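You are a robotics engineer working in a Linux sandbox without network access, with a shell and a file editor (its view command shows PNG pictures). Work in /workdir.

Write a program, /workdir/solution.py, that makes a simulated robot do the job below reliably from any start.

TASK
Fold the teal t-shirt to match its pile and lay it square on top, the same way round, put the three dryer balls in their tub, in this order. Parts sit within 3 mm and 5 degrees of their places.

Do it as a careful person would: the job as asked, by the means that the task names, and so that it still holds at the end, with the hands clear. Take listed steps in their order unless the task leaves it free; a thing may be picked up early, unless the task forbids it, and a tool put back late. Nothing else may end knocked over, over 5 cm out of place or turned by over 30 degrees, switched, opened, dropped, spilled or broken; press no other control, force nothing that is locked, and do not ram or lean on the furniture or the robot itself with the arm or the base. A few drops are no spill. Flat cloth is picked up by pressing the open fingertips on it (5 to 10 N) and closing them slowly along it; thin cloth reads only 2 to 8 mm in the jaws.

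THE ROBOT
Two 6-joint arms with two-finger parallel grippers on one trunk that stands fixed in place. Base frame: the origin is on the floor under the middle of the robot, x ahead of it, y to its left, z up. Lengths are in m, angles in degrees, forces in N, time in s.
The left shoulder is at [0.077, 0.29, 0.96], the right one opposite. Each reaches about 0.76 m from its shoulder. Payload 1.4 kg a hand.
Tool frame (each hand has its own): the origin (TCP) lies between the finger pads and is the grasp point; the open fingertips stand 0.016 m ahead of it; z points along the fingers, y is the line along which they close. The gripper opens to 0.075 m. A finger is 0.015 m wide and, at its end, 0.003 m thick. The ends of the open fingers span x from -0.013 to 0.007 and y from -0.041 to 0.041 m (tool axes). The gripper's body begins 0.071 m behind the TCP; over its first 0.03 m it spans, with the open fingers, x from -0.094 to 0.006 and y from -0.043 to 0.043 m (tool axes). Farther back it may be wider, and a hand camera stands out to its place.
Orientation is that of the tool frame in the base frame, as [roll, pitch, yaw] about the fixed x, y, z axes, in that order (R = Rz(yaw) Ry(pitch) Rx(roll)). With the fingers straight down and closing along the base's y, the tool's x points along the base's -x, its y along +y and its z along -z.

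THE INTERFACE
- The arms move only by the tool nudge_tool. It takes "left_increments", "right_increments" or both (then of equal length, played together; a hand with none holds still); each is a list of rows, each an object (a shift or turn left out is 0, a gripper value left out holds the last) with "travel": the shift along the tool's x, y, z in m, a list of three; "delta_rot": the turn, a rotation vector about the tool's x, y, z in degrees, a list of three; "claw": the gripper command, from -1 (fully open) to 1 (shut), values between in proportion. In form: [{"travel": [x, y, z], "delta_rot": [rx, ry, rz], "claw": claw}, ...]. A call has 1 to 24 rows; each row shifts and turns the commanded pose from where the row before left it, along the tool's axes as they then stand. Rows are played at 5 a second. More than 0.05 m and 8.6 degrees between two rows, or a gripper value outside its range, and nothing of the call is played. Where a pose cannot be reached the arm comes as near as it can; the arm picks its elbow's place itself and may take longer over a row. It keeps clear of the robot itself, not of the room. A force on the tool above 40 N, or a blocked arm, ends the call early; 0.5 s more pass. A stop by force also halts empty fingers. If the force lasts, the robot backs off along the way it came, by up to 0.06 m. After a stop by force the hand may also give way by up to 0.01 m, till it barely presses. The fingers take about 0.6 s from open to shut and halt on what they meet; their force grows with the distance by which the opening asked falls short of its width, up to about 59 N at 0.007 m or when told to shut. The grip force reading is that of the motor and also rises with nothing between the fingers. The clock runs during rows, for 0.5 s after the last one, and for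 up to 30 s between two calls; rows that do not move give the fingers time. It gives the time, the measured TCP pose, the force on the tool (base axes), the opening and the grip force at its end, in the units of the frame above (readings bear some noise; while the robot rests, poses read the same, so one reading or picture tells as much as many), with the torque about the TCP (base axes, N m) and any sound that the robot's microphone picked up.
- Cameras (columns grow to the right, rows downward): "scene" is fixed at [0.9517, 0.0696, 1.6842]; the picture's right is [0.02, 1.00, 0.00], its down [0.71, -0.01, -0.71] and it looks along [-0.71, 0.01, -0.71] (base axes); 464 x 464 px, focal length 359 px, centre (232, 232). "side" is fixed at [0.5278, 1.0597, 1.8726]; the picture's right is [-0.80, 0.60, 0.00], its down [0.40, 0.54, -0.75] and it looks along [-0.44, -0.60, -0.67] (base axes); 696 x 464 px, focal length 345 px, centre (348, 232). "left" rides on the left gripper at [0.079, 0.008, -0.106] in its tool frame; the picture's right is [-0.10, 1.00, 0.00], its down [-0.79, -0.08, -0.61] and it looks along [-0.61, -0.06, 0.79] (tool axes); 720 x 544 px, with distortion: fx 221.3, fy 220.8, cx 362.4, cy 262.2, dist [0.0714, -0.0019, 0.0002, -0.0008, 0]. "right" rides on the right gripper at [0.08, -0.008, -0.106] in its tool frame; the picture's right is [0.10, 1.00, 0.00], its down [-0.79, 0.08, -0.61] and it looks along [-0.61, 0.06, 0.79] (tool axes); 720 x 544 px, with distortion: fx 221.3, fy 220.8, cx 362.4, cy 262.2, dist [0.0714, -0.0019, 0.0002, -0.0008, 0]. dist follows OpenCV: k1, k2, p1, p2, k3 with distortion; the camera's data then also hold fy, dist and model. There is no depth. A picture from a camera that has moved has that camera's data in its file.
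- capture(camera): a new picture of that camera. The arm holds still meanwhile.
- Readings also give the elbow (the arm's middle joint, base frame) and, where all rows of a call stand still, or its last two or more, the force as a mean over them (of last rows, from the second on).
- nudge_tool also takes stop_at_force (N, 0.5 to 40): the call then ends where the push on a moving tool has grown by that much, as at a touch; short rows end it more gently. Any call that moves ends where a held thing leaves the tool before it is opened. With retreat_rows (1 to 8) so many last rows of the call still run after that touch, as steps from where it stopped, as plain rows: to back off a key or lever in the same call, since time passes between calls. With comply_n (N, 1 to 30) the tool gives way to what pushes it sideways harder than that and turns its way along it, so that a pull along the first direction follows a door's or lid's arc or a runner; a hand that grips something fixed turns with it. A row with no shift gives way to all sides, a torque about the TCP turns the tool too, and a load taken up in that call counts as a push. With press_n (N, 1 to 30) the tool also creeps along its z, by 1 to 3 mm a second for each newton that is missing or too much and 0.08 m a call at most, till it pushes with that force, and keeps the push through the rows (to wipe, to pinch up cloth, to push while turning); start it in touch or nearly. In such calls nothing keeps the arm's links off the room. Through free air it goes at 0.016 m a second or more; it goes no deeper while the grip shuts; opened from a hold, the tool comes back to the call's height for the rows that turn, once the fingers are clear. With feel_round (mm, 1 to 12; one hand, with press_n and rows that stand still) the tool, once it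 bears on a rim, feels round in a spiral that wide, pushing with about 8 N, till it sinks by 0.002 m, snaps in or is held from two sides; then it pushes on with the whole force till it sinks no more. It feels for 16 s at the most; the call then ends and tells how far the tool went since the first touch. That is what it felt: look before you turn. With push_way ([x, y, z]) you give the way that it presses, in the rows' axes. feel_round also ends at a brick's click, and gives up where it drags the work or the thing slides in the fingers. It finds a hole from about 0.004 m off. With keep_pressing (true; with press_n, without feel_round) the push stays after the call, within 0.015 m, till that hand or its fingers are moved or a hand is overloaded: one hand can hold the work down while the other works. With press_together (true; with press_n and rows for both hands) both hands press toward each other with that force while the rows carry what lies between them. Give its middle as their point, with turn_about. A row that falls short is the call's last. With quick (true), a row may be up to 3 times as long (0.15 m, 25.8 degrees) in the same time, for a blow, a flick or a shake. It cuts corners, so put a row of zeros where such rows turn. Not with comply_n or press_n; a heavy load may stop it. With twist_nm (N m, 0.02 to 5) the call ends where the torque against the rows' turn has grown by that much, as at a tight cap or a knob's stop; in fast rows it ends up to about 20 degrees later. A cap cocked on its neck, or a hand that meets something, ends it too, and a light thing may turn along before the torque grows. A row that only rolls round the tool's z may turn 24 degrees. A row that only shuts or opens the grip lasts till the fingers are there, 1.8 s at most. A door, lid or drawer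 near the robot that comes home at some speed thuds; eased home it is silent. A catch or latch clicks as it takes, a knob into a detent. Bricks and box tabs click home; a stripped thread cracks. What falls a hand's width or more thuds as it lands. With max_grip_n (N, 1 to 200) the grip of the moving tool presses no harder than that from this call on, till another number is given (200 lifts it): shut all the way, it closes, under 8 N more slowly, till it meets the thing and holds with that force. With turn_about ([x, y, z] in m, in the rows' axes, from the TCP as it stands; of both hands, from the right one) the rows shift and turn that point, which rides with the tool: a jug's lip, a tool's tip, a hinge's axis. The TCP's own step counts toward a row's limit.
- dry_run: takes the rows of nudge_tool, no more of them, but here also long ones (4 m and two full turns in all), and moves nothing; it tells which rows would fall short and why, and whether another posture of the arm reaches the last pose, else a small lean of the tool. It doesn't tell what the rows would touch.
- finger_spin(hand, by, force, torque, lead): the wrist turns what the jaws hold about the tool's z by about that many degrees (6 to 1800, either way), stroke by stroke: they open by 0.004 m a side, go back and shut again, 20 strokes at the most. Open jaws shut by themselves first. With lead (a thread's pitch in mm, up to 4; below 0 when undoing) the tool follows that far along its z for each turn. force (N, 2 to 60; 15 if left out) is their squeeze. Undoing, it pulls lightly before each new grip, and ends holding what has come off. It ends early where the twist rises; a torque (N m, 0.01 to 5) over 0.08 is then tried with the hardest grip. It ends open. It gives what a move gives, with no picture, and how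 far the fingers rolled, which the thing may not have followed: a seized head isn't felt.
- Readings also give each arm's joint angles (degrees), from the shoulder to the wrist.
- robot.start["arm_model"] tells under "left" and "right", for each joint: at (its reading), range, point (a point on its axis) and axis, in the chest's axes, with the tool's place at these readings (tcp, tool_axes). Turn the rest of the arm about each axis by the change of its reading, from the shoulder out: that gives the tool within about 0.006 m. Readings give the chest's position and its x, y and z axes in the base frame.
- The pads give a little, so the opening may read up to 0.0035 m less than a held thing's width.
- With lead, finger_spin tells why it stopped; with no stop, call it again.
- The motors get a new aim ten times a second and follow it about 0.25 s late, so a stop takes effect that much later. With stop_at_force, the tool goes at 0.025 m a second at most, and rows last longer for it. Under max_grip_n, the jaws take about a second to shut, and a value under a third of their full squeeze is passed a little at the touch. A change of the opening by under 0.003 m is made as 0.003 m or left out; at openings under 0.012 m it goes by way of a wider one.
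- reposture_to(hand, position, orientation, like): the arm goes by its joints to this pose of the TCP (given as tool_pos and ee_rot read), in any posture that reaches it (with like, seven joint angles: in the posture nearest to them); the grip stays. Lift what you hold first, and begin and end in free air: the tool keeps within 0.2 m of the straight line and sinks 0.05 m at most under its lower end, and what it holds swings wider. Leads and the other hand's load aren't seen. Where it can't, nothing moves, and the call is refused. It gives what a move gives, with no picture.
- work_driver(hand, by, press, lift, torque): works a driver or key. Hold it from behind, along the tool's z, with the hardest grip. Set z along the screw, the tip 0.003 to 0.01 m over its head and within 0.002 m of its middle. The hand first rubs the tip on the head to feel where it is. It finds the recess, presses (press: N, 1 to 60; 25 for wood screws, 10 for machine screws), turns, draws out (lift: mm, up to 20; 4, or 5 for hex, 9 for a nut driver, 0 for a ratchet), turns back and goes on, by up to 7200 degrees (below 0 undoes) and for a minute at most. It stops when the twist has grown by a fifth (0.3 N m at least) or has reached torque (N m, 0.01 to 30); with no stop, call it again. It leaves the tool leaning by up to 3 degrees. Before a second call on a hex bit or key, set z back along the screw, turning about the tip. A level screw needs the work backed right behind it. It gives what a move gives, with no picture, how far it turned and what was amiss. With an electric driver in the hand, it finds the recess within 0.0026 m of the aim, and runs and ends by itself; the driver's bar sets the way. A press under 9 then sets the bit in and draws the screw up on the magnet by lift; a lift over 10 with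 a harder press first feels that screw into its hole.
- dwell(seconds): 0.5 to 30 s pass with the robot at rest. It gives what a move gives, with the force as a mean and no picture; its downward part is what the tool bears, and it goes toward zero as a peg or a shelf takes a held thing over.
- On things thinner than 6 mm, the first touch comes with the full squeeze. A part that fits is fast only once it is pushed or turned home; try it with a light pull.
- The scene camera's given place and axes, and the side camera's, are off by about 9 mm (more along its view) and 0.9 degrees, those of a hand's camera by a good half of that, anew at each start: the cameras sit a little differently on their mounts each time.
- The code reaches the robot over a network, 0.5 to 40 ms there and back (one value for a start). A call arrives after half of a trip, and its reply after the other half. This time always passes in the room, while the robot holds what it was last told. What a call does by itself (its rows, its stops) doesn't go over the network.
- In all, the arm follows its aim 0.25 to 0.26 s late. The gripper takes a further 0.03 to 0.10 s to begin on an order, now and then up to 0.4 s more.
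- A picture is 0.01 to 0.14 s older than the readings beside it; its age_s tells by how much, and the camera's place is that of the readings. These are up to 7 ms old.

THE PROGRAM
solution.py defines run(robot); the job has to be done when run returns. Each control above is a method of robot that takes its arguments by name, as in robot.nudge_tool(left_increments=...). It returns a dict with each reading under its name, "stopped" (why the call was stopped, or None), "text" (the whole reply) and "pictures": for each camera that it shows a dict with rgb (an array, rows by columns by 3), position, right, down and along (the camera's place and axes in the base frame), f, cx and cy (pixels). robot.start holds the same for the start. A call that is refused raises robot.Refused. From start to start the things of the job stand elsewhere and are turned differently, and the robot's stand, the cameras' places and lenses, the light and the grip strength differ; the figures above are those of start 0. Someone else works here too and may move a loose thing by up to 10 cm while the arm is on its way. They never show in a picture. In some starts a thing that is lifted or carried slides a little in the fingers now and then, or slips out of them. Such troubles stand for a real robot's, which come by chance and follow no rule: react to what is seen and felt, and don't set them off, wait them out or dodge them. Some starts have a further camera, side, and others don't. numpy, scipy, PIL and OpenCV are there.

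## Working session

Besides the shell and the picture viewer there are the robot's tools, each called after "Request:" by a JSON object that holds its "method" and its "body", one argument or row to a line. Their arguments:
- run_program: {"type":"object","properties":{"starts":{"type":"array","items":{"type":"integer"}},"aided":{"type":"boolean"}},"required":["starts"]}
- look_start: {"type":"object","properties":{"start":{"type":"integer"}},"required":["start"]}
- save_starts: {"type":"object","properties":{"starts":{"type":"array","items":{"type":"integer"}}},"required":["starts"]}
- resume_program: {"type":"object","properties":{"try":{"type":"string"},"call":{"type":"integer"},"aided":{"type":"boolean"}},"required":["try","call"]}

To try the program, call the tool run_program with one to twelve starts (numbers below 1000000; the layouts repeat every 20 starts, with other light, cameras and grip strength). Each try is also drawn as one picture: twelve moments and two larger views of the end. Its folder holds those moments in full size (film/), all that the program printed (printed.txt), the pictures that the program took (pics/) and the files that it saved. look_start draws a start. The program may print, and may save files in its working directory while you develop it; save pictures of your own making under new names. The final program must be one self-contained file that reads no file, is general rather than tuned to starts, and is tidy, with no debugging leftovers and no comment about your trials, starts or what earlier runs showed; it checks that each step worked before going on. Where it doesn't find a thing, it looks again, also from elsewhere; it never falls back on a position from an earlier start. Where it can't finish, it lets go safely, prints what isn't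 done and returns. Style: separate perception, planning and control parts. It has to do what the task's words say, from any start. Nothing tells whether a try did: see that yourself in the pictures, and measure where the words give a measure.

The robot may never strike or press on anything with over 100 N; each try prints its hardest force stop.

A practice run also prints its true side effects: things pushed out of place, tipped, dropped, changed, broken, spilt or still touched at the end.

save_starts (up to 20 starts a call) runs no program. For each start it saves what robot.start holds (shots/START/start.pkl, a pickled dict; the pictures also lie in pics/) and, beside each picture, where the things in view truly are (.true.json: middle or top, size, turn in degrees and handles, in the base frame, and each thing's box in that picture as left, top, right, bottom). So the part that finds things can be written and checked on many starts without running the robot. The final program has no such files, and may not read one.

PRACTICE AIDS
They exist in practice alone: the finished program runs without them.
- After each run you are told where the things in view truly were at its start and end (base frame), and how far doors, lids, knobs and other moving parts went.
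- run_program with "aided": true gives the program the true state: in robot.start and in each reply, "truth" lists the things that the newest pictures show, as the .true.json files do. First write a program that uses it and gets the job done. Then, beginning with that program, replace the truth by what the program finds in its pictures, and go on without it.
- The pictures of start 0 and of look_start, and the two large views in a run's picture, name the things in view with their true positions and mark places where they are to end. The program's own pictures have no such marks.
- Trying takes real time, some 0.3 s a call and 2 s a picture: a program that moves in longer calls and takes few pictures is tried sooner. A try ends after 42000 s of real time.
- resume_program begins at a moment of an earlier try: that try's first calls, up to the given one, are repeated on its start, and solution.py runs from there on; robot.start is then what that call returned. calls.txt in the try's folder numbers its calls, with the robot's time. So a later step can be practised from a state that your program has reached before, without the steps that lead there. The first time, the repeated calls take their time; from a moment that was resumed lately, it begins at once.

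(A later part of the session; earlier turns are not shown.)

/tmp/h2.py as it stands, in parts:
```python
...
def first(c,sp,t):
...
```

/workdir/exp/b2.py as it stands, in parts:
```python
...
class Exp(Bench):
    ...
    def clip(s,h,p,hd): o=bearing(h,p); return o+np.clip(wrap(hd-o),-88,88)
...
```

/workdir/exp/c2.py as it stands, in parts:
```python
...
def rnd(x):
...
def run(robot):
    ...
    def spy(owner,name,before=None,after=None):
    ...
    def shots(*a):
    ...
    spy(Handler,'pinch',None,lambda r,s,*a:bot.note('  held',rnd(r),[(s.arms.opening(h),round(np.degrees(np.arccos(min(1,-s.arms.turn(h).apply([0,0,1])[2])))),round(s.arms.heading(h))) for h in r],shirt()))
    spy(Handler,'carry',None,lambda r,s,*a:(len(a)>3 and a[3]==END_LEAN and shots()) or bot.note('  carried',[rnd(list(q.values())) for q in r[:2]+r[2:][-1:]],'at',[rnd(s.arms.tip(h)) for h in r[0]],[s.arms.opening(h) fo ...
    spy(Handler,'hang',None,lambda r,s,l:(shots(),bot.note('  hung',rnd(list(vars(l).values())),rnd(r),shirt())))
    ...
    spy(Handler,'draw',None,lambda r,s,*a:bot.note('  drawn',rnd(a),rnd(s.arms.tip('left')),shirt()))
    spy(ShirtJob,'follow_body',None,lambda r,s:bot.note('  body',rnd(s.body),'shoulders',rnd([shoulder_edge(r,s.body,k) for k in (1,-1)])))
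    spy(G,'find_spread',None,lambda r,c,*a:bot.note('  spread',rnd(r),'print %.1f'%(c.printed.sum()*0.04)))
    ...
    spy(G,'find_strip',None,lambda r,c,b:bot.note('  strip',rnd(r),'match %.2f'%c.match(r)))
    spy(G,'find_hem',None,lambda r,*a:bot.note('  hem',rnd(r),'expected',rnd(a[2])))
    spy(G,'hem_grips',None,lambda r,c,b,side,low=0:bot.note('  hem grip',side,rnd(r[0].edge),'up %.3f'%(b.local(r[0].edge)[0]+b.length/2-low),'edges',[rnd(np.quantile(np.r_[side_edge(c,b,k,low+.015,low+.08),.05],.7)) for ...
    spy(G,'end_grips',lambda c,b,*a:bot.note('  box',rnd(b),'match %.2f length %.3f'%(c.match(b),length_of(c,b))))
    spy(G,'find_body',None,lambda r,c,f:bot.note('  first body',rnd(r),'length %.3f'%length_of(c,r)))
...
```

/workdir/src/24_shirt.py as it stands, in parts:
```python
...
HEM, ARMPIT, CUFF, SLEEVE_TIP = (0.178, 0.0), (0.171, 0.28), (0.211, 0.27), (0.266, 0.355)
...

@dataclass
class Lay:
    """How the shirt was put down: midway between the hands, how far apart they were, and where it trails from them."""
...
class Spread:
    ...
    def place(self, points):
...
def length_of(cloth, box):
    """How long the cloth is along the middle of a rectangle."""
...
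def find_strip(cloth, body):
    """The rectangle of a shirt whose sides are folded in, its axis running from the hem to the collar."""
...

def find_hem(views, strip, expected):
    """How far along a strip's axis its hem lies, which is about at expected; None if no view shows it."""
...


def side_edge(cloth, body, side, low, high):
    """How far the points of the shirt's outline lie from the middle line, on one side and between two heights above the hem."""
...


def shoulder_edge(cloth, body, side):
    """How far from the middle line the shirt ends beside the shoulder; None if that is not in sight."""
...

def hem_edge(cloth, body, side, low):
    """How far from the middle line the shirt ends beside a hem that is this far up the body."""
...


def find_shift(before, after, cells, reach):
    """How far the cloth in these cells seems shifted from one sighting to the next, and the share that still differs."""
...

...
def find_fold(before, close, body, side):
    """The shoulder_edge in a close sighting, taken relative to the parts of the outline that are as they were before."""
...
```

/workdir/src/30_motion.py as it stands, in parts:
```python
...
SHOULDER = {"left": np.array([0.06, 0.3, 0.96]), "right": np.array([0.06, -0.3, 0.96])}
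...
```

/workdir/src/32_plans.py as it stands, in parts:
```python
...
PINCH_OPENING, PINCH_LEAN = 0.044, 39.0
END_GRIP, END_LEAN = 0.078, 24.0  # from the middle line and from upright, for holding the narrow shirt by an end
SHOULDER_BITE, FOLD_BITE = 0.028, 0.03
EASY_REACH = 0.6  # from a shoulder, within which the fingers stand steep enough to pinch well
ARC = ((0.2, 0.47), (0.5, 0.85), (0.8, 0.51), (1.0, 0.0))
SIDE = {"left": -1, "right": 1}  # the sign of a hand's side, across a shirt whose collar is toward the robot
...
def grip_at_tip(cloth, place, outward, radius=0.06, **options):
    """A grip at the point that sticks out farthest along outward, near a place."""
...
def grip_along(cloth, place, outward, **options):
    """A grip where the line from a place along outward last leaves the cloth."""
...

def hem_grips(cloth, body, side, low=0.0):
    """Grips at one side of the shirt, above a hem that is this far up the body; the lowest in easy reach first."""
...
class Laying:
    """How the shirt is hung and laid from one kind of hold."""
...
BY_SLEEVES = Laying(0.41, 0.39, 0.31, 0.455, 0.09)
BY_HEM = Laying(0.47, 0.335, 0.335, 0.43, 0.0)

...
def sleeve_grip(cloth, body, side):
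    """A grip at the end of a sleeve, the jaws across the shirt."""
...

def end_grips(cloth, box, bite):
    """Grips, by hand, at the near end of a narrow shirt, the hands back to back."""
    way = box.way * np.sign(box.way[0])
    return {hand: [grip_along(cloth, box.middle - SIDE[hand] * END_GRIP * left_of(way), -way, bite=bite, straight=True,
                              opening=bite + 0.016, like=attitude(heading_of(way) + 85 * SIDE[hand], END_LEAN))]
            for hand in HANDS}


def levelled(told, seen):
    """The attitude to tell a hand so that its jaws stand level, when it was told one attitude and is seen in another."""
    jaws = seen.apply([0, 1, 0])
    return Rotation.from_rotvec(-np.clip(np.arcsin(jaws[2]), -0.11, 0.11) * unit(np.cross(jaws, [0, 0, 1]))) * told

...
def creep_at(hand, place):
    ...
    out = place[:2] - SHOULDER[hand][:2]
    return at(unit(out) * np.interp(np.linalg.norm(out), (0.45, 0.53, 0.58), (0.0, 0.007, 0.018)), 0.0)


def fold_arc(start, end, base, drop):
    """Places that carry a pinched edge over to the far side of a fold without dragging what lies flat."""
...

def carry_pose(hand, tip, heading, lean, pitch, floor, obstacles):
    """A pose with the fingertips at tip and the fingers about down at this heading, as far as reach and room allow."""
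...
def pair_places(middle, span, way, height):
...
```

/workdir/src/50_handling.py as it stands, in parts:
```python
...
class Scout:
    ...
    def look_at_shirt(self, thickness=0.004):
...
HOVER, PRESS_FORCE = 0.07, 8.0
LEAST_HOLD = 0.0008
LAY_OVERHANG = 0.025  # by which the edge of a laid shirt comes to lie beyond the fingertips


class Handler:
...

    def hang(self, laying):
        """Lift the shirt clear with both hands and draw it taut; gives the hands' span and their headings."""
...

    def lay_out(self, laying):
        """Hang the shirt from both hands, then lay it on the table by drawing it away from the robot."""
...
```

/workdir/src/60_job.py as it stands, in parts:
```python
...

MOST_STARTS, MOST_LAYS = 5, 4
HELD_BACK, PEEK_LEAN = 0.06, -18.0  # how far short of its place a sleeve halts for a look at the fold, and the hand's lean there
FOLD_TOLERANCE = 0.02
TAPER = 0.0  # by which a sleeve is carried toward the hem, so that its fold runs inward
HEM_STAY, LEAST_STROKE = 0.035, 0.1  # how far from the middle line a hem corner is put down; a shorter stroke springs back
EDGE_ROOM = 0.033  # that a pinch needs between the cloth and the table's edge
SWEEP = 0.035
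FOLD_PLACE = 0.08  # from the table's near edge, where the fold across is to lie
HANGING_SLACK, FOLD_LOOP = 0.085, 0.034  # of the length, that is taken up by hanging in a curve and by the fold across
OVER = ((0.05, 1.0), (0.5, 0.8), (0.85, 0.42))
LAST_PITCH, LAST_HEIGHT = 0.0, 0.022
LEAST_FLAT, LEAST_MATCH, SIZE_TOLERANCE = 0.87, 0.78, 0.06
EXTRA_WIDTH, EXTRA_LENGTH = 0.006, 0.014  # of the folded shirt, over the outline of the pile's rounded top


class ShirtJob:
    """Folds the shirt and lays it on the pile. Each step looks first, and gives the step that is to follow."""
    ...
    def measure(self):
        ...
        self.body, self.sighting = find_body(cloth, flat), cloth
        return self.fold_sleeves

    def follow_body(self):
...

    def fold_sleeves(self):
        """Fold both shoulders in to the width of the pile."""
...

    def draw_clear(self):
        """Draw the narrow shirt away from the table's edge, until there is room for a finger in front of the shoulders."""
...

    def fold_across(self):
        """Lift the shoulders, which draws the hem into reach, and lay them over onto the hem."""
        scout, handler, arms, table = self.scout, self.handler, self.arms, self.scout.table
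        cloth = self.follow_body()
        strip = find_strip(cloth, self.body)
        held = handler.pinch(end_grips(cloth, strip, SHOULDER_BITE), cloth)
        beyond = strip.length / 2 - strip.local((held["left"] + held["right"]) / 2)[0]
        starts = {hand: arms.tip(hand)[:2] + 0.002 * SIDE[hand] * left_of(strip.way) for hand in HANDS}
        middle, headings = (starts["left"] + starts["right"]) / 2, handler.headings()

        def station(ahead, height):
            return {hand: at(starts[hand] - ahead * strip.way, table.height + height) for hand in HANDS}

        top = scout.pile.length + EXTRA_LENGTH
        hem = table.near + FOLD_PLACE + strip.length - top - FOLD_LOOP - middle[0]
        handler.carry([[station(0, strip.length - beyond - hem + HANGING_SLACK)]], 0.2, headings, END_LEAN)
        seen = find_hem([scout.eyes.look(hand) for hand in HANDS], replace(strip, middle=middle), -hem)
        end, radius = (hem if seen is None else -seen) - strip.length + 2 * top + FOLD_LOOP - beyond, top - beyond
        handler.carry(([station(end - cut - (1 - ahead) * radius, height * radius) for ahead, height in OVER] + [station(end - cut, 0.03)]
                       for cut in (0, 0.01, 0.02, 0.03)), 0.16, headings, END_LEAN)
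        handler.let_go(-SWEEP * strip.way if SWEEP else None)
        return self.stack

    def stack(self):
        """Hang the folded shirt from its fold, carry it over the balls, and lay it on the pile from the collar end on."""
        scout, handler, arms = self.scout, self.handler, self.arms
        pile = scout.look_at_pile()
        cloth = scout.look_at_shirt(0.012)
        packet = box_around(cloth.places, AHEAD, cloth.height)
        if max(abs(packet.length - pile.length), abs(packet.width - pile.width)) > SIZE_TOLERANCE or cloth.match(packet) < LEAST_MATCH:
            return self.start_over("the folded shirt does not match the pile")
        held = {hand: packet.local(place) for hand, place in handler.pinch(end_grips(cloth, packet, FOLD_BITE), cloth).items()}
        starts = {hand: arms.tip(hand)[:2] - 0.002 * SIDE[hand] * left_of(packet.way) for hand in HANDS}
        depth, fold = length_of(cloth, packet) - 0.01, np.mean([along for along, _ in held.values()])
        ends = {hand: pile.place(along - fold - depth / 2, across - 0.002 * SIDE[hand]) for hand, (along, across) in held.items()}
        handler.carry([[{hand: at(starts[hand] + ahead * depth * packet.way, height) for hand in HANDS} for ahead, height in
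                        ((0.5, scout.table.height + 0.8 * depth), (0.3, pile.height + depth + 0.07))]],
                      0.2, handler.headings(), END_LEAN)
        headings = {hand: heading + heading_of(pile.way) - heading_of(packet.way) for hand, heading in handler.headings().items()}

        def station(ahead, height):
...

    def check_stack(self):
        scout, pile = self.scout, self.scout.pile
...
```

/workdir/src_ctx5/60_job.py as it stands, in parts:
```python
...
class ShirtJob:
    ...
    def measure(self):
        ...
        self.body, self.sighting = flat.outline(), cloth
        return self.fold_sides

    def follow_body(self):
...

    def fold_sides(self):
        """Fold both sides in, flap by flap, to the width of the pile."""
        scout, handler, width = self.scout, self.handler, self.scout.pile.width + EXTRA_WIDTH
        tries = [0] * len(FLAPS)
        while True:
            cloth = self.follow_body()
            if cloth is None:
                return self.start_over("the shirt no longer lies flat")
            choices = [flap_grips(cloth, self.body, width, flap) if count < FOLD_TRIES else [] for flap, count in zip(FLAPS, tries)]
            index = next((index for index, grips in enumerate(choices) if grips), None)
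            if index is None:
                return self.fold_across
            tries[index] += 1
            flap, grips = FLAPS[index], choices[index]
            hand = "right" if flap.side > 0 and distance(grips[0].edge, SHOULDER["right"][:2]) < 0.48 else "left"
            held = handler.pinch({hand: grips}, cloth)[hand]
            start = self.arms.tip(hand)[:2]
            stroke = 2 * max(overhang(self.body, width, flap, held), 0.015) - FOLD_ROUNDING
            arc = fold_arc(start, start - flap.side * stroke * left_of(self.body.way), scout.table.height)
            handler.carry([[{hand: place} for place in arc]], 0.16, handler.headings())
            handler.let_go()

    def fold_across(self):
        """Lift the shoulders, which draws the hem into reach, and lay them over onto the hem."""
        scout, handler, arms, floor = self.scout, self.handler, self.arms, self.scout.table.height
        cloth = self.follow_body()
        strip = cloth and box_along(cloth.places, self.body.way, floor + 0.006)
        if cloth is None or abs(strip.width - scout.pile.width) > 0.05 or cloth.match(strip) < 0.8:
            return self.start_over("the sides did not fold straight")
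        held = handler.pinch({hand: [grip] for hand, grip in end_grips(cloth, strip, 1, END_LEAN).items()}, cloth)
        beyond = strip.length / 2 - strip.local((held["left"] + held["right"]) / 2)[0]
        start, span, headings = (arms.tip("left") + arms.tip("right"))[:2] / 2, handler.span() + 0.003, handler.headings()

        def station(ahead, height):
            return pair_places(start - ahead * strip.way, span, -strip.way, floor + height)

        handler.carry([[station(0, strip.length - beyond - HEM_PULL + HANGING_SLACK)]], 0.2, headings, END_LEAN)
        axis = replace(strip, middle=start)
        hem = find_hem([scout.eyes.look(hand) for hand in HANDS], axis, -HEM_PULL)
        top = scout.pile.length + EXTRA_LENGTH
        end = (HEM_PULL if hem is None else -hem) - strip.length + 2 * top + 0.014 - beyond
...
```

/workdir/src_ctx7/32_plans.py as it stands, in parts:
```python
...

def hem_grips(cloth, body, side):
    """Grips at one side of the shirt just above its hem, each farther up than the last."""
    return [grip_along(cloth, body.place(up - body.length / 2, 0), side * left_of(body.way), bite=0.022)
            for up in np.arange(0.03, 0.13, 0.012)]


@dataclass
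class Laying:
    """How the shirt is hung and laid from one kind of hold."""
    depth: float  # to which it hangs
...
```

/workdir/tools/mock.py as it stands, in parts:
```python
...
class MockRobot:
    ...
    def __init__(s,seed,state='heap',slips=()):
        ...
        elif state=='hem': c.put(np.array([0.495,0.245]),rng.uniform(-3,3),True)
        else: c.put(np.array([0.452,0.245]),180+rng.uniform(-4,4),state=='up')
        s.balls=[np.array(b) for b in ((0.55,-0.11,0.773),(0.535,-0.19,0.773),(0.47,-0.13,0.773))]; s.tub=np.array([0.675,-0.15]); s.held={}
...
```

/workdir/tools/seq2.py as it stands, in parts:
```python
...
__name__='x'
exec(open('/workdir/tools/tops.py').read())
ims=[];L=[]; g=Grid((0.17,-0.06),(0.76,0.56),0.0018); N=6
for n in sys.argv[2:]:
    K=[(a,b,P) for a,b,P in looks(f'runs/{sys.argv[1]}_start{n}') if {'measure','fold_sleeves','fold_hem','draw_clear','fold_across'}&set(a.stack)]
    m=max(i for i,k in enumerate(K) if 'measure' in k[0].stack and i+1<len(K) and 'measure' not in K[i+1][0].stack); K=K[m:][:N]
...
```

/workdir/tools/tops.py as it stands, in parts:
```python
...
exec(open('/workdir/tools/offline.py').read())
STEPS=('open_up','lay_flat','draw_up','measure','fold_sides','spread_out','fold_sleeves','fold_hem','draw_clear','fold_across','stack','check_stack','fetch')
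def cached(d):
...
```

```bash
cd /workdir; rm -rf src_ctx11; cp -r src src_ctx11; cat > /tmp/e1.py <<'E'
exec(open('/workdir/tools/ed.py').read())
sub(P,'''END_GRIP, END_LEAN = 0.078, 24.0  # from the middle line and from upright, for holding the narrow shirt by an end
''','''CORNER_ROOM, LEAST_SPAN = 0.015, 0.152  # of the grips at an end of the narrow shirt: from its sides, and from each other
END_LEAN = 24.0  # of the hands at these grips, away from each other
''')
sub(P,'EASY_REACH = 0.6 ','EASY_REACH = 0.595 ')
cut(P,'def hem_grips','@dataclass\nclass Laying','''def hem_grips(cloth, body, side):
    """Grips at one side of the shirt, a little above its hem corner; the lowest in easy reach first."""
    outward = side * left_of(body.way)
    corner = grip_at_tip(cloth, body.place(-body.length / 2, side * HEM[0]), outward - body.way, 0.12).edge
    grips = [grip_along(cloth, body.place(body.local(corner)[0] + up, 0), outward, bite=0.024) for up in np.arange(0.036, 0.12, 0.008)]
    return sorted(grips, key=lambda grip: max(distance(grip.edge, SHOULDER["left"][:2]), EASY_REACH))


''')
sub(P,'BY_HEM = Laying(0.47, 0.335, 0.335, 0.43, 0.0)','BY_HEM = Laying(0.47, 0.335, 0.26, 0.4, 0.0)')
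cut(P,'def end_grips','def levelled','''def end_grips(cloth, box, bite):
    """Grips, by hand, beside the corners at the near end of a narrow shirt, the hands back to back."""
    box = replace(box, way=box.way * np.sign(box.way[0]))
    along, across = box.local(cloth.places).T
    right, left = np.quantile(across[np.abs(along + box.length / 2 - 0.055) < 0.02], [0.005, 0.995])
    span = max(left - right - 2 * CORNER_ROOM, LEAST_SPAN)
    return {hand: [grip_along(cloth, box.place(0, (left + right - SIDE[hand] * span) / 2), -box.way, bite=bite, straight=True,
                              opening=bite + 0.016, like=attitude(heading_of(box.way) + 85 * SIDE[hand], END_LEAN))]
            for hand in HANDS}


''')
sub(P,'(0.45, 0.53, 0.58), (0.0, 0.007, 0.018))','(0.43, 0.53, 0.57, 0.65), (0.0, 0.009, 0.018, 0.024))')
cut(P,'def fold_arc','def carry_pose','''def fold_stroke(reach, line):
    """How far an edge that lies this far from the middle line must be carried for its fold to lie on a line nearer to it."""
    return 2 * (reach - line) - 0.012


def fold_arc(start, end, base, drop):
    """Places that carry a pinched edge over to the far side of a fold without dragging what lies flat."""
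    half = distance(start, end) / 2
    return [at(start + share * (end - start), base + max(half * height, drop)) for share, height in ARC]


''')
cut(T,'def find_hem(','def side_edge','')
cut(T,'def hem_edge','def find_shift','''def hem_edge(cloth, body, side):
    """How far from the middle line the shirt ends beside its hem."""
    low = body.length - length_of(cloth, body)
    return float(np.quantile(np.r_[side_edge(cloth, body, side, low + 0.015, low + 0.08), 0.05], 0.7))


''')
cut(H,'    def hang(self','    def lay_out','''    def draw_taut(self, middle, way, span, widest, step, headings, lean=0.0):
        """Draw the hands apart, about a middle and square to a way, until the cloth between them is taut; gives their span."""
        while span < widest:
            span += step
            self.carry([[pair_places(middle[:2], span, way, middle[2])]], 0.1, headings, lean)
            if span - self.span() > 0.014:
                return self.span()
        return span

    def take_end(self, cloth, box, bite):
        """Lift the near end of a narrow shirt a little, taut between the hands.

        Gives the place in this sighting that is midway between them, the place where they took it, and their span."""
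        grips, way = end_grips(cloth, box, bite), box.way * np.sign(box.way[0])
        edges = np.array([grip.edge for grip, in grips.values()])
        held = np.mean(list(self.pinch(grips, cloth).values()), axis=0)
        crept = (held - edges.mean(0)) @ left_of(way) * left_of(way)
        middle, span = (self.arms.tip("left") + self.arms.tip("right"))[:2] / 2 - crept, np.ptp(edges @ left_of(way))
        span = self.draw_taut(at(middle, self.scout.table.height + 0.045), way, span - 0.004, span + 0.03, 0.012, self.headings(), END_LEAN)
        return held - crept, middle, span + TENSION

    def hang(self, laying):
        """Lift the shirt clear with both hands and draw it taut; gives the hands' span and their headings."""
        table, arms, span = self.scout.table, self.arms, self.span()
        swing = 90 - heading_of(arms.tip("left") - arms.tip("right"))
        headings = {hand: heading + swing for hand, heading in self.headings().items()}
        middle = np.array([table.near + 0.14, table.right + max(laying.side, 0.31), table.height + laying.depth + 0.06])
        self.carry([[{hand: arms.tip(hand) + (0, 0, 0.09) for hand in HANDS}]], 0.2, self.headings())
        self.carry([[pair_places(middle[:2], span, AHEAD, middle[2])]], 0.4, headings)
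        return self.draw_taut(middle, AHEAD, span, laying.widest, 0.02, headings), headings

''')
sub(H,'LEAST_HOLD = 0.0008\n','LEAST_HOLD = 0.0008\nTENSION = 0.005  # by which the hands are told farther apart than the taut cloth lets them go\n')

cut(J,'MOST_STARTS, MOST_LAYS','class ShirtJob','''MOST_STARTS, MOST_LAYS = 5, 4
HELD_BACK, PEEK_LEAN = 0.06, -18.0  # how far short of its place a sleeve halts for a look at the fold, and the hand's lean there
FOLDED_SHOULDER, FOLDED_HEM = 0.14, 0.127  # from the middle line, within which a side counts as folded in
LEAST_STROKE = 0.1  # a shorter fold springs back
WAIST = 0.008  # by which the shirt is folded narrower at the hem than at the shoulders
EDGE_ROOM = 0.033  # that a pinch needs between the cloth and the table's edge
SWEEP = 0.0
FIRST = -1
DRAG_HEIGHT, DRAG_SLACK = 0.15, 0.084  # to which the shoulders are lifted, and by how much that draws the shirt along
ROLL_HEIGHT, FOLD_LOOP = 0.085, 0.034  # at which they go over, and the length that the fold across takes up
LAST_LEAN, LAST_HEIGHT = 24.0, 0.022
LEAST_FLAT, LEAST_MATCH, SIZE_TOLERANCE = 0.87, 0.78, 0.06
EXTRA_WIDTH, EXTRA_LENGTH = -0.005, 0.018  # of the folded shirt, over the outline of the pile's rounded top


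''')
sub(J,'return self.fold_sleeves\n','return self.fold_sides\n')
cut(J,'    def fold_sleeves(self)','    def draw_clear','''    def fold_sides(self):
        """Fold both sides in over the back, the right one parallel to the left one and at the pile's width from it."""
        half = self.width / 2
        for _ in range(7):
            cloth, body = self.follow_body(), self.body
            open_sleeve = {side: side_edge(cloth, body, side, 0.25, 0.48).max(initial=0) > FOLDED_SHOULDER for side in (-1, 1)}
            hems = {side: hem_edge(cloth, body, side) for side in (-1, 1)}
            shoulder = np.clip(self.width - (shoulder_edge(cloth, body, -1) or half), half - 0.015, half + 0.015)
            hem = self.width - WAIST - hems[-1]
            if FIRST == 1 and open_sleeve[1] and open_sleeve[-1]:
                self.fold_whole_side(cloth, half, half - 0.015 - WAIST)
            elif open_sleeve[-1]:
                other = shoulder_edge(cloth, body, 1) or half
                self.fold_sleeve(cloth, -1, self.width - other if abs(other - half) < 0.02 else half)
            elif hems[-1] > FOLDED_HEM:
                self.fold_corner(cloth, -1, hems[-1], half)
            elif open_sleeve[1]:
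                self.fold_whole_side(cloth, shoulder, hem)
            elif hems[1] > hem + 0.03:
                self.fold_corner(cloth, 1, hems[1], hem)
            else:
                break
        return self.draw_clear

    def fold_sleeve(self, cloth, side, line):
        """Carry a sleeve over the back, until the fold is seen to lie this far from the middle line."""
        scout, handler, body = self.scout, self.handler, self.body
        held = handler.pinch({"left": [sleeve_grip(cloth, body, side)]}, cloth)["left"]
        start, inward, heading = self.arms.tip("left")[:2], -side * left_of(body.way), {"left": heading_of(-body.way)}
        halt = start + (fold_stroke(side * body.local(held)[1], line) - HELD_BACK) * inward
        handler.carry([[{"left": place} for place in fold_arc(start, halt, scout.table.height, 0.044)]], 0.16, heading, PEEK_LEAN)
        close = scout.close_up(scout.eyes.look("left"), cloth, halt, 0.26)
        edge = close and find_fold(cloth, close, body, side)
        rest = HELD_BACK if edge is None else np.clip(2 * (edge - line), -0.02, 0.16)
        handler.carry([[{"left": at(halt + share * rest * inward, scout.table.height + height)}
                        for share, height in ((0.8, 0.04), (1.0, 0.024))]], 0.12, heading)
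        handler.let_go()

    def fold_whole_side(self, cloth, shoulder, hem):
        """Fold the right side by its sleeve and its hem at once, on lines this far from the middle; else the sleeve alone."""
        handler, body = self.handler, self.body
        try:
            held = handler.pinch({"left": hem_grips(cloth, body, 1), "right": [sleeve_grip(cloth, body, 1)]}, cloth)
        except OutOfReach:
            return self.fold_sleeve(cloth, 1, shoulder)
        arcs = {}
        for hand, line, drop in (("left", hem, 0.02), ("right", shoulder, 0.03)):
            start = self.arms.tip(hand)[:2]
            end = start - fold_stroke(body.local(held[hand])[1], line) * left_of(body.way)
            arcs[hand] = fold_arc(start, end, self.scout.table.height, drop)
        handler.carry([[dict(zip(arcs, places)) for places in zip(*arcs.values())]], 0.16, handler.headings())
        handler.let_go()

    def fold_corner(self, cloth, side, edge, line):
        """Fold a hem corner, which lies this far from the middle line, in on a line nearer to it."""
        handler, body = self.handler, self.body
        handler.pinch({"left": hem_grips(cloth, body, side)}, cloth)
        start = self.arms.tip("left")[:2]
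        end = start - side * max(fold_stroke(edge, line), LEAST_STROKE) * left_of(body.way) - 0.015 * body.way
        handler.carry([[{"left": place} for place in fold_arc(start, end, self.scout.table.height, 0.02)]], 0.16, handler.headings())
        handler.let_go()

''')
cut(J,'    def fold_across','    def check_stack','''    def fold_across(self):
        """Draw the shirt nearer by its shoulders, then roll them over onto the hem, low enough for the sleeves to stay in."""
        scout, handler, table = self.scout, self.handler, self.scout.table
        cloth = self.follow_body()
        strip = find_strip(cloth, self.body)
        held, middle, span = handler.take_end(cloth, strip, SHOULDER_BITE)
        top = scout.pile.length + EXTRA_LENGTH - strip.length / 2 + strip.local(held)[0]

        def station(ahead, height):
            return pair_places(middle - ahead * strip.way, span, -strip.way, table.height + height)

        def route(back, short):
            end = back - DRAG_SLACK + 2 * top + FOLD_LOOP - short
            return [station(back, DRAG_HEIGHT), station(back + 0.045, 0.02 + ROLL_HEIGHT), station(back + 0.13, ROLL_HEIGHT),
                    station(end - 0.09, ROLL_HEIGHT), station(end - 0.02, 0.052), station(end, 0.03)]

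        back = table.near - 0.035 - middle[0]
        handler.carry((route(back + less, short) for less, short in ((0, 0), (0.012, 0), (0, 0.015), (0.012, 0.025), (0.025, 0.04))),
                      0.16, handler.headings(), END_LEAN)
        handler.let_go()
        return self.stack

    def stack(self):
        """Hang the folded shirt from its fold, carry it over the balls, and lay it on the pile from the collar end on."""
        scout, handler, arms = self.scout, self.handler, self.arms
        pile = scout.look_at_pile()
        cloth = scout.look_at_shirt(0.012)
        packet = box_around(cloth.places, AHEAD, cloth.height)
        if max(abs(packet.length - pile.length), abs(packet.width - pile.width)) > SIZE_TOLERANCE or cloth.match(packet) < LEAST_MATCH:
            return self.start_over("the folded shirt does not match the pile")
        held, middle, span = handler.take_end(cloth, packet, FOLD_BITE)
        depth, end = length_of(cloth, packet) - 0.01, pile.place(*packet.local(held))
        handler.carry([[pair_places(middle + ahead * depth * packet.way, span, packet.way, height) for ahead, height in
                        ((0.5, scout.table.height + 0.8 * depth), (0.3, pile.height + depth + 0.07))]],
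                      0.2, handler.headings(), END_LEAN)
        headings = {hand: heading + heading_of(pile.way) - heading_of(packet.way) for hand, heading in handler.headings().items()}

        def station(ahead, height):
            return pair_places(end + ahead * pile.way, span, pile.way, pile.height + height)

        handler.carry(([station(0.04, depth + 0.08), station(far, depth + 0.03), station(far, depth - 0.02),
                        station(0.35 * far, 0.5 * depth), station(0.02, 0.05)]
                       for far in np.arange(depth + 0.01, depth - 0.08, -0.01)), (0.24, 0.15, 0.12, 0.12, 0.12), headings, END_LEAN)
        lags = {hand: at((arms.lag("left") + arms.lag("right")) / 2, arms.lag(hand)[2]) for hand in HANDS}
        handler.carry(([{hand: place - share * lags[hand] for hand, place in station(0, LAST_HEIGHT).items()}] for share in (1, 0)),
                      0.1, headings, LAST_LEAN)
        handler.let_go(-SWEEP * pile.way if SWEEP else None)
        return self.check_stack

''')
sub('exp/c2.py',"'fold_sleeves','fold_hem',","'fold_sides',")
cut('exp/c2.py',"    spy(G,'find_hem'","    spy(G,'end_grips'","""    spy(G,'hem_grips',None,lambda r,c,b,side:bot.note('  hem grip',side,rnd(r[0].edge),'up %.3f'%(b.local(r[0].edge)[0]-b.length/2+length_of(c,b))))
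    for n in ('fold_sleeve','fold_whole_side','fold_corner'): spy(ShirtJob,n,lambda s,c,*a,n=n:bot.note('  --',n,rnd(a)))
    spy(Handler,'take_end',None,lambda r,s,*a:bot.note('  took',rnd(r),'span',rnd(s.span())))
""")
sub('exp/c2.py',"rnd([shoulder_edge(r,s.body,k) for k in (1,-1)])))","rnd([shoulder_edge(r,s.body,k) for k in (1,-1)]),'hems',rnd([hem_edge(r,s.body,k) for k in (1,-1)])))")
sub('exp/c2.py',"(len(a)>3 and a[3]==END_LEAN and shots())","(len(a)>3 and a[3]>20 and len(r)>1 and shots())")
open('/workdir/exp/v5.py','w').write('''MINUTES=112
ORDER=[80,81,82,83,84,85,86,87,88,89,90,91]
def VARIANTS(n):
    k=ORDER.index(n) if n in ORDER else n%12
    a,b,c=k%2,k//2%2,k//4%2
    return dict(LEAST_MATCH=0.68,SIZE_TOLERANCE=0.09,FIRST=(-1,1)[k%3==2],ROLL_HEIGHT=(0.085,0.065)[a],SWEEP=(0.0,0.025)[b],FOLD_BITE=(0.03,0.04)[a^c])
''')
for f in ('tools/tops.py','tools/seq.py','tools/seq2.py'):
    t=open('/workdir/'+f).read().replace("'fold_sleeves','fold_hem','draw_clear'","'fold_sides','fold_sleeves','fold_hem','draw_clear'"); open('/workdir/'+f,'w').write(t)
E
python /tmp/e1.py; sed -i "s/s.put(np.array(\[0.452,0.245\])/s.put(np.array([0.435,0.19])/; s/c.put(np.array(\[0.452,0.245\])/c.put(np.array([0.435,0.19])/" tools/mock.py; (STATE=flat OMP_NUM_THREADS=1 python tools/mockrun.py v5,c2 80 & STATE=hem OMP_NUM_THREADS=1 python tools/mockrun.py v5,c2 82; wait); cut -c1-260 /tmp/mock/m_start80/notes.txt | grep -v -E "closer|pressed|balls"
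```

```text
43 t=30 PRINT fold_sides: the shirt no longer lies flat
49 t=33 PRINT fold_sides: the shirt no longer lies flat
55 t=36 PRINT fold_sides: the shirt no longer lies flat
55 t=36 PRINT starting over: the step does not come off
128 t=89 PRINT Done: the shirt lies on its pile and the balls are in their tub.
min 0
80 real 10 sim 89 awake 8 []
135 t=116 PRINT starting over: the shirt does not come open
208 t=170 PRINT Done: the shirt lies on its pile and the balls are in their tub.
min 0
82 real 20 sim 170 awake 49 []
0 t=0 variant {'LEAST_MATCH': 0.68, 'SIZE_TOLERANCE': 0.09, 'FIRST': -1, 'ROLL_HEIGHT': 0.085, 'SWEEP': 0.0, 'FOLD_BITE': 0.03}
15 t=10 [0.741, 0.218, 0.596, -0.07, [0.61, -0.149]] Box([0.412, -0.387] hd -5.4 L 0.230 W 0.204) 0.7813 Box([0.669, -0.154] hd 0.0 L 0.124 W 0.124) [{'name': 'folded teal t-shirt', 'centre': [np.float64(0.41145298854926377), np.float64(-0.3875763676729927), 0
15 t=10 == open_up min 0 ([[658, 371, 742], [662, 15, 742], [309, -78, 742], [301, 454, 742], [197, 187, 742]], 0.75)
15 t=10 == measure min 0 ([[658, 371, 742], [662, 15, 742], [309, -78, 742], [301, 454, 742], [197, 187, 742]], 0.75)
22 t=13   spread Spread(ov 0.964 dbl 0 o [0.0, 0.478] hd 180 shr 0.99) print 0.0
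22 t=13   first body Box([0.426, 0.191] hd -179.7 L 0.475 W 0.356) length 0.464
22 t=13 == fold_sides min 0 ([[658, 371, 742], [662, 15, 742], [309, -78, 742], [301, 454, 742], [197, 187, 742]], 0.75)
22 t=13   body Box([0.426, 0.191] hd -179.7 L 0.475 W 0.356) shoulders [0.231, 0.233] hems [0.174, 0.176]
22 t=13   -- fold_sleeve [-1, 0.1]
29 t=20   held {'left': [0.304, 0.446]} [(0.004, 0, 0)] ([[658, 371, 742], [662, 15, 742], [306, -54, 742], [304, 448, 742], [327, 192, 742]], 0.75)
31 t=23   carried [[[0.304, 0.4, 0.798]], [[0.305, 0.328, 0.843]], [[0.305, 0.208, 0.785]]] at [[0.305, 0.208, 0.785]] [0.004] ([[656, 372, 742], [662, 15, 742], [306, -54, 742], [305, 208, 785], [327, 191, 742]], 0.75)
33 t=24   fold edge 0.114
35 t=25   carried [[[0.305, 0.184, 0.781]], [[0.305, 0.178, 0.765]]] at [[0.305, 0.178, 0.765]] [0.004] ([[642, 366, 742], [662, 15, 742], [306, -54, 742], [305, 178, 765], [327, 191, 742]], 0.75)
37 t=27   let go ([[656, 372, 742], [662, 15, 742], [306, -54, 742], [376, 201, 742], [327, 191, 742]], 0.75)
43 t=30 PRINT fold_sides: the shirt no longer lies flat
43 t=30   let go ([[656, 372, 742], [662, 15, 742], [306, -54, 742], [376, 201, 742], [327, 191, 742]], 0.75)
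43 t=30 == fold_sides min 0 ([[656, 372, 742], [662, 15, 742], [306, -54, 742], [376, 201, 742], [327, 191, 742]], 0.75)
49 t=33 PRINT fold_sides: the shirt no longer lies flat
49 t=33   let go ([[656, 372, 742], [662, 15, 742], [306, -54, 742], [376, 201, 742], [327, 191, 742]], 0.75)
49 t=33 == fold_sides min 0 ([[656, 372, 742], [662, 15, 742], [306, -54, 742], [376, 201, 742], [327, 191, 742]], 0.75)
55 t=36 PRINT fold_sides: the shirt no longer lies flat
55 t=36   let go ([[656, 372, 742], [662, 15, 742], [306, -54, 742], [376, 201, 742], [327, 191, 742]], 0.75)
55 t=36 PRINT starting over: the step does not come off
55 t=36 == open_up min 0 ([[656, 372, 742], [662, 15, 742], [306, -54, 742], [376, 201, 742], [327, 191, 742]], 0.75)
128 t=89 missing 0
128 t=89   let go ([[656, 372, 742], [662, 15, 742], [306, -54, 742], [376, 201, 742], [327, 191, 742]], 0.75)
```

```bash
cd /workdir; sed -i "s/c.put(np.array(\[0.435,0.19\])/c.put(np.array([0.462,0.19])/" tools/mock.py; (STATE=flat OMP_NUM_THREADS=1 python tools/mockrun.py v5,c2 80 & STATE=flat OMP_NUM_THREADS=1 python tools/mockrun.py v5,c2 82; wait); cut -c1-300 /tmp/mock/m_start82/notes.txt | grep -v -E "closer|pressed|balls"; grep -E "carried|hung" /tmp/mock/m_start80/notes.txt | cut -c1-250 | head -20
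```

```text
93 t=72 PRINT fold_across: the shirt is no longer where it was seen
108 t=83 PRINT fold_across: the shirt is no longer where it was seen
123 t=94 PRINT fold_across: the shirt is no longer where it was seen
123 t=94 PRINT starting over: the step does not come off
199 t=152 PRINT Done: the shirt lies on its pile and the balls are in their tub.
min 0
82 real 15 sim 152 awake 15 [(24.8, 'right hand meets other arm')]
93 t=73 PRINT fold_across: the shirt is no longer where it was seen
108 t=84 PRINT fold_across: the shirt is no longer where it was seen
123 t=95 PRINT fold_across: the shirt is no longer where it was seen
123 t=95 PRINT starting over: the step does not come off
199 t=153 PRINT Done: the shirt lies on its pile and the balls are in their tub.
min 0
80 real 16 sim 153 awake 15 [(41.2, 'right hand meets other arm')]
0 t=0 variant {'LEAST_MATCH': 0.68, 'SIZE_TOLERANCE': 0.09, 'FIRST': 1, 'ROLL_HEIGHT': 0.085, 'SWEEP': 0.025, 'FOLD_BITE': 0.03}
15 t=10 [0.741, 0.222, 0.596, -0.07, [0.611, -0.149]] Box([0.427, -0.368] hd -5.2 L 0.230 W 0.204) 0.7813 Box([0.669, -0.154] hd 0.0 L 0.124 W 0.124) [{'name': 'folded teal t-shirt', 'centre': [np.float64(0.4268606863907306), np.float64(-0.3683398771746906), 0.771], 'yaw': -93.73470400996091, 'size'
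15 t=10 == open_up min 0 ([[675, 383, 742], [698, 27, 742], [350, -84, 742], [314, 447, 742], [225, 174, 742]], 0.75)
15 t=10 == measure min 0 ([[675, 383, 742], [698, 27, 742], [350, -84, 742], [314, 447, 742], [225, 174, 742]], 0.75)
22 t=13   spread Spread(ov 0.966 dbl 0 o [-0.015, 0.478] hd 184 shr 0.98) print 0.0
22 t=13   first body Box([0.452, 0.189] hd -176.4 L 0.475 W 0.356) length 0.465
22 t=13 == fold_sides min 0 ([[675, 383, 742], [698, 27, 742], [350, -84, 742], [314, 447, 742], [225, 174, 742]], 0.75)
22 t=13   body Box([0.452, 0.189] hd -176.4 L 0.475 W 0.356) shoulders [0.231, 0.232] hems [0.174, 0.176]
22 t=13   -- fold_whole_side [0.1, 0.077]
22 t=13   hem grip 1 [0.58, 0.024] up 0.109
32 t=22   held {'left': [0.56, 0.034], 'right': [0.353, -0.075]} [(0.004, 33, 0), (0.004, 0, 8)] ([[678, 372, 742], [690, 12, 742], [353, -79, 742], [313, 438, 742], [227, 164, 742]], 0.75)
34 t=26   carried [[[0.556, 0.063, 0.778], [0.349, -0.018, 0.813]], [[0.553, 0.111, 0.808], [0.344, 0.073, 0.87]], [[0.548, 0.19, 0.761], [0.334, 0.224, 0.771]]] at [[0.548, 0.19, 0.761], [0.334, 0.224, 0.771]] [0.004, 0.004] ([[678, 372, 742], [647, 148, 742], [334, 224, 771], [313, 438, 742], [228
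37 t=29   let go ([[678, 372, 742], [648, 145, 742], [317, 202, 749], [313, 438, 742], [228, 164, 742]], 0.75)
44 t=34   body Box([0.454, 0.181] hd -176.4 L 0.475 W 0.356) shoulders [0.06, 0.235] hems [0.062, 0.174]
44 t=34   -- fold_sleeve [-1, 0.1]
51 t=40   held {'left': [0.318, 0.43]} [(0.004, 0, 0)] ([[678, 372, 742], [648, 145, 742], [323, 196, 745], [318, 432, 742], [228, 164, 742]], 0.75)
53 t=43   carried [[[0.321, 0.384, 0.798]], [[0.325, 0.311, 0.844]], [[0.333, 0.19, 0.785]]] at [[0.333, 0.19, 0.785]] [0.004] ([[676, 373, 742], [648, 145, 742], [323, 196, 745], [333, 190, 785], [228, 164, 742]], 0.75)
55 t=44   fold edge 0.116
57 t=45   carried [[[0.334, 0.164, 0.781]], [[0.335, 0.157, 0.765]]] at [[0.335, 0.157, 0.765]] [0.004] ([[668, 290, 742], [648, 145, 742], [323, 196, 745], [335, 157, 765], [228, 164, 742]], 0.75)
59 t=48   let go ([[668, 290, 742], [648, 145, 742], [323, 196, 745], [341, 148, 742], [228, 164, 742]], 0.75)
65 t=50   body Box([0.454, 0.181] hd -176.4 L 0.475 W 0.356) shoulders [0.06, 0.108] hems [0.062, 0.11]
65 t=50 == draw_clear min 0 ([[668, 290, 742], [648, 145, 742], [323, 196, 745], [341, 148, 742], [228, 164, 742]], 0.75)
65 t=50   body Box([0.454, 0.181] hd -176.4 L 0.475 W 0.356) shoulders [0.06, 0.108] hems [0.062, 0.11]
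65 t=50   strip Box([0.452, 0.203] hd -176.7 L 0.464 W 0.177) match 0.94
65 t=50   box Box([0.452, 0.203] hd -176.7 L 0.464 W 0.177) match 0.94 length 0.459
70 t=56   drawn [[0.564, 0.21], [0.998, 0.057], 0.038] [0.595, 0.213, 0.861] ([[668, 290, 742], [648, 145, 742], [323, 196, 745], [341, 148, 742], [228, 164, 742]], 0.75)
76 t=59   body Box([0.454, 0.181] hd -176.4 L 0.475 W 0.356) shoulders [0.06, 0.108] hems [0.062, 0.11]
76 t=59   strip Box([0.452, 0.203] hd -176.7 L 0.464 W 0.177) match 0.94
76 t=59   box Box([0.452, 0.203] hd -176.7 L 0.464 W 0.177) match 0.94 length 0.459
81 t=65   drawn [[0.564, 0.21], [0.998, 0.057], 0.038] [0.595, 0.213, 0.861] ([[668, 290, 742], [648, 145, 742], [323, 196, 745], [341, 148, 742], [228, 164, 742]], 0.75)
81 t=65 == fold_across min 0 ([[668, 290, 742], [648, 145, 742], [323, 196, 745], [341, 148, 742], [228, 164, 742]], 0.75)
87 t=68   body Box([0.454, 0.181] hd -176.4 L 0.475 W 0.356) shoulders [0.06, 0.108] hems [0.062, 0.11]
87 t=68   strip Box([0.452, 0.203] hd -176.7 L 0.464 W 0.177) match 0.94
87 t=68   box Box([0.452, 0.203] hd -176.7 L 0.464 W 0.177) match 0.94 length 0.459
93 t=72 PRINT fold_across: the shirt is no longer where it was seen
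93 t=72   let go ([[668, 290, 742], [648, 145, 742], [323, 196, 745], [341, 148, 742], [228, 164, 742]], 0.75)
93 t=72 == fold_across min 0 ([[668, 290, 742], [648, 145, 742], [323, 196, 745], [341, 148, 742], [228, 164, 742]], 0.75)
102 t=79   body Box([0.454, 0.181] hd -176.4 L 0.475 W 0.356) shoulders [0.06, 0.108] hems [0.062, 0.11]
102 t=79   strip Box([0.452, 0.203] hd -176.7 L 0.464 W 0.177) match 0.94
102 t=79   box Box([0.452, 0.203] hd -176.7 L 0.464 W 0.177) match 0.94 length 0.459
108 t=83 PRINT fold_across: the shirt is no longer where it was seen
108 t=83   let go ([[668, 290, 742], [648, 145, 742], [323, 196, 745], [341, 148, 742], [228, 164, 742]], 0.75)
108 t=83 == fold_across min 0 ([[668, 290, 742], [648, 145, 742], [323, 196, 745], [341, 148, 742], [228, 164, 742]], 0.75)
117 t=90   body Box([0.454, 0.181] hd -176.4 L 0.475 W 0.356) shoulders [0.06, 0.108] hems [0.062, 0.11]
117 t=90   strip Box([0.452, 0.203] hd -176.7 L 0.464 W 0.177) match 0.94
117 t=90   box Box([0.452, 0.203] hd -176.7 L 0.464 W 0.177) match 0.94 length 0.459
123 t=94 PRINT fold_across: the shirt is no longer where it was seen
123 t=94   let go ([[668, 290, 742], [648, 145, 742], [323, 196, 745], [341, 148, 742], [228, 164, 742]], 0.75)
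123 t=94 PRINT starting over: the step does not come off
123 t=94 == open_up min 0 ([[668, 290, 742], [648, 145, 742], [323, 196, 745], [341, 148, 742], [228, 164, 742]], 0.75)
199 t=152 missing 0
199 t=152   let go ([[668, 290, 742], [648, 145, 742], [323, 196, 745], [341, 148, 742], [228, 164, 742]], 0.75)
31 t=23   carried [[[0.326, 0.4, 0.798]], [[0.327, 0.328, 0.844]], [[0.327, 0.207, 0.785]]] at [[0.327, 0.207, 0.785]] [0.004] ([[671, 367, 742], [689, 15, 742], [333, -74, 742], [327, 207, 785], [224, 192, 742]], 0.75)
35 t=25   carried [[[0.327, 0.192, 0.781]], [[0.327, 0.188, 0.765]]] at [[0.327, 0.188, 0.765]] [0.004] ([[675, 304, 742], [689, 15, 742], [333, -74, 742], [327, 188, 765], [224, 192, 742]], 0.75)
55 t=42   carried [[[0.558, 0.061, 0.781], [0.332, -0.006, 0.816]], [[0.558, 0.113, 0.814], [0.331, 0.089, 0.876]], [[0.558, 0.198, 0.761], [0.33, 0.248, 0.771]]] at [[0.557, 0.198, 0.761], [0.33, 0.248, 0.771]] [0.004, 0.004] ([[675, 302, 742], [614
```

```bash
cd /workdir; sed -n '/== fold_across/,+8p' /tmp/mock/m_start82/notes.txt | cut -c1-200 | head -12; sed -n 150,200p tools/mock.py
```

```text
81 t=65 == fold_across min 0 ([[668, 290, 742], [648, 145, 742], [323, 196, 745], [341, 148, 742], [228, 164, 742]], 0.75)
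87 t=68   body Box([0.454, 0.181] hd -176.4 L 0.475 W 0.356) shoulders [0.06, 0.108] hems [0.062, 0.11]
87 t=68   strip Box([0.452, 0.203] hd -176.7 L 0.464 W 0.177) match 0.94
87 t=68   box Box([0.452, 0.203] hd -176.7 L 0.464 W 0.177) match 0.94 length 0.459
93 t=72 PRINT fold_across: the shirt is no longer where it was seen
93 t=72   let go ([[668, 290, 742], [648, 145, 742], [323, 196, 745], [341, 148, 742], [228, 164, 742]], 0.75)
93 t=72 == fold_across min 0 ([[668, 290, 742], [648, 145, 742], [323, 196, 745], [341, 148, 742], [228, 164, 742]], 0.75)
102 t=79   body Box([0.454, 0.181] hd -176.4 L 0.475 W 0.356) shoulders [0.06, 0.108] hems [0.062, 0.11]
102 t=79   strip Box([0.452, 0.203] hd -176.7 L 0.464 W 0.177) match 0.94
108 t=83 == fold_across min 0 ([[668, 290, 742], [648, 145, 742], [323, 196, 745], [341, 148, 742], [228, 164, 742]], 0.75)
117 t=90   body Box([0.454, 0.181] hd -176.4 L 0.475 W 0.356) shoulders [0.06, 0.108] hems [0.062, 0.11]
117 t=90   strip Box([0.452, 0.203] hd -176.7 L 0.464 W 0.177) match 0.94
        return dict(stopped=None,text='every row is in reach')
    def reposture_to(s,hand,position,orientation,like):
        s.say('reposture'); s.cmd[hand]=[np.array(position),Rotation.from_euler('xyz',orientation,degrees=True)]; s.run_for(1); return s.read()
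    def dwell(s,seconds): s.run_for(seconds); return s.read()
    def top(s,g,lo=0,hi=9):
        c=s.cloth; im=np.zeros(g.shape+(3,),np.uint8); P=((c.x[:,:2]-g.low)[:,::-1]/g.step*8).astype(np.int32); z=c.x[c.T,2].mean(1)
        e1,e2=c.x[c.T[:,1]]-c.x[c.T[:,0]],c.x[c.T[:,2]]-c.x[c.T[:,0]]; up=e1[:,0]*e2[:,1]-e1[:,1]*e2[:,0]>0
        for i in np.argsort(c.landed[c.T].mean(1)+z*0.01):
            if lo<z[i]<hi: cv2.fillConvexPoly(im,P[c.T[i]],(245,245,245) if up[i] and c.duck[i] else (70,170,160) if up[i] else (50,130,122),shift=3)
        return im
    def layers(s):
        g=WORK_AREA; P=g.points(0)[...,:2]; x,y=P[...,0],P[...,1]; A=np.full(g.shape+(3,),(130,128,128),np.uint8); A[(x>0.22)&(x<0.84)&(abs(y)<0.6)]=(222,182,128)
        A[(x>0.425)&(x<0.755)&(y>-0.23)&(y<-0.07)]=(200,190,160); A[np.hypot(x-0.71,y+0.4)<0.11]=(170,70,60)
        t=s.top(g,0.6,0.775); A[t.any(-1)]=t[t.any(-1)]
        B=np.zeros_like(A); B[g.paint(s.pile.corners())]=(70,170,160); B[np.linalg.norm(P-s.pile.place(-0.085,0),axis=-1)<0.028]=245
        t=s.top(g,0.775,0.82); B[t.any(-1)]=t[t.any(-1)]; B[(abs(x-s.tub[0])<0.07)&(abs(y-s.tub[1])<0.065)]=(225,225,225)
        return A,B
    def render(s,h):
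        p,R=s.pos[h],s.cmd[h][1]; k=1 if h=='left' else -1; pos=p+R.apply([0.079,0.008*k,-0.106]); al=unit([-0.61,-0.06*k,0.79]); ri=unit([-0.1*k,1,0]); ri=unit(ri-al*(ri@al)); ax=R.apply(np.array([ri,np.cross(al,ri),al]))
        rays=s.flat@ax.astype(np.float32); im=np.full((544,720,3),(120,128,150),np.uint8); g=WORK_AREA
        for layer,z in zip(s.layers(),(0.742,0.782)):
            t=np.where(rays[:,2]<-0.02,(z-pos[2])/np.minimum(rays[:,2],-0.02),99); q=((pos[:2]+rays[:,:2]*t[:,None]-g.low)/g.step).reshape(544,720,2).astype(np.float32)
            o=cv2.remap(layer,q[...,1],q[...,0],cv2.INTER_NEAREST); im[o.any(-1)]=o[o.any(-1)]
        un=rays/np.linalg.norm(rays,axis=1,keepdims=True)
        for b in s.balls: d=b-pos; im[((un@d)>np.sqrt(max(d@d-0.0235**2,0))).reshape(544,720)]=(95,55,140)
        pic=dict(rgb=im,position=pos.tolist(),right=ax[0].tolist(),down=ax[1].tolist(),along=ax[2].tolist(),f=221.3,fy=220.8,cx=362.4,cy=262.2,dist=s.dist,age_s=0.05)
        for tip,side in zip(View(pic,p,R,s.w[h]).fingertips(),(-1,1)): cv2.fillPoly(im,[np.round(tip+np.array([(0,0),(120,120),(120,320),(-10,320)])*(side,1)).astype(np.int32)],(25,25,25))
        pic['rgb']=cv2.GaussianBlur(im,(0,0),0.8); return pic
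    def snap(s,label=''):
        A,B=s.layers(); A[B.any(-1)]=B[B.any(-1)]; t=s.top(WORK_AREA,0.82); A[t.any(-1)]=t[t.any(-1)]//2+90
        for h in HANDS: cv2.circle(A,tuple(int(q) for q in WORK_AREA.cell(s.tip(h))[::-1]),5,(255,0,0) if h=='left' else (0,0,255),-1 if s.w[h]<0.02 else 1)
        for b in s.balls: cv2.circle(A,tuple(int(q) for q in WORK_AREA.cell(b)[::-1]),12,(95,55,140),-1)
        if not s.film or np.abs(s.last-s.cloth.x).max()>0.02 or label: s.film.append((np.ascontiguousarray(A[::-1,::-1,::-1][20:,30:-60]),f'{s.t:.0f} {label}')); s.last=s.cloth.x.copy()
    def capture(s,camera):
        s.snap()
        return dict(stopped=None,text='taken',truth=s.truth(),pictures={camera:s.render(camera if camera in HANDS else 'left')})
```

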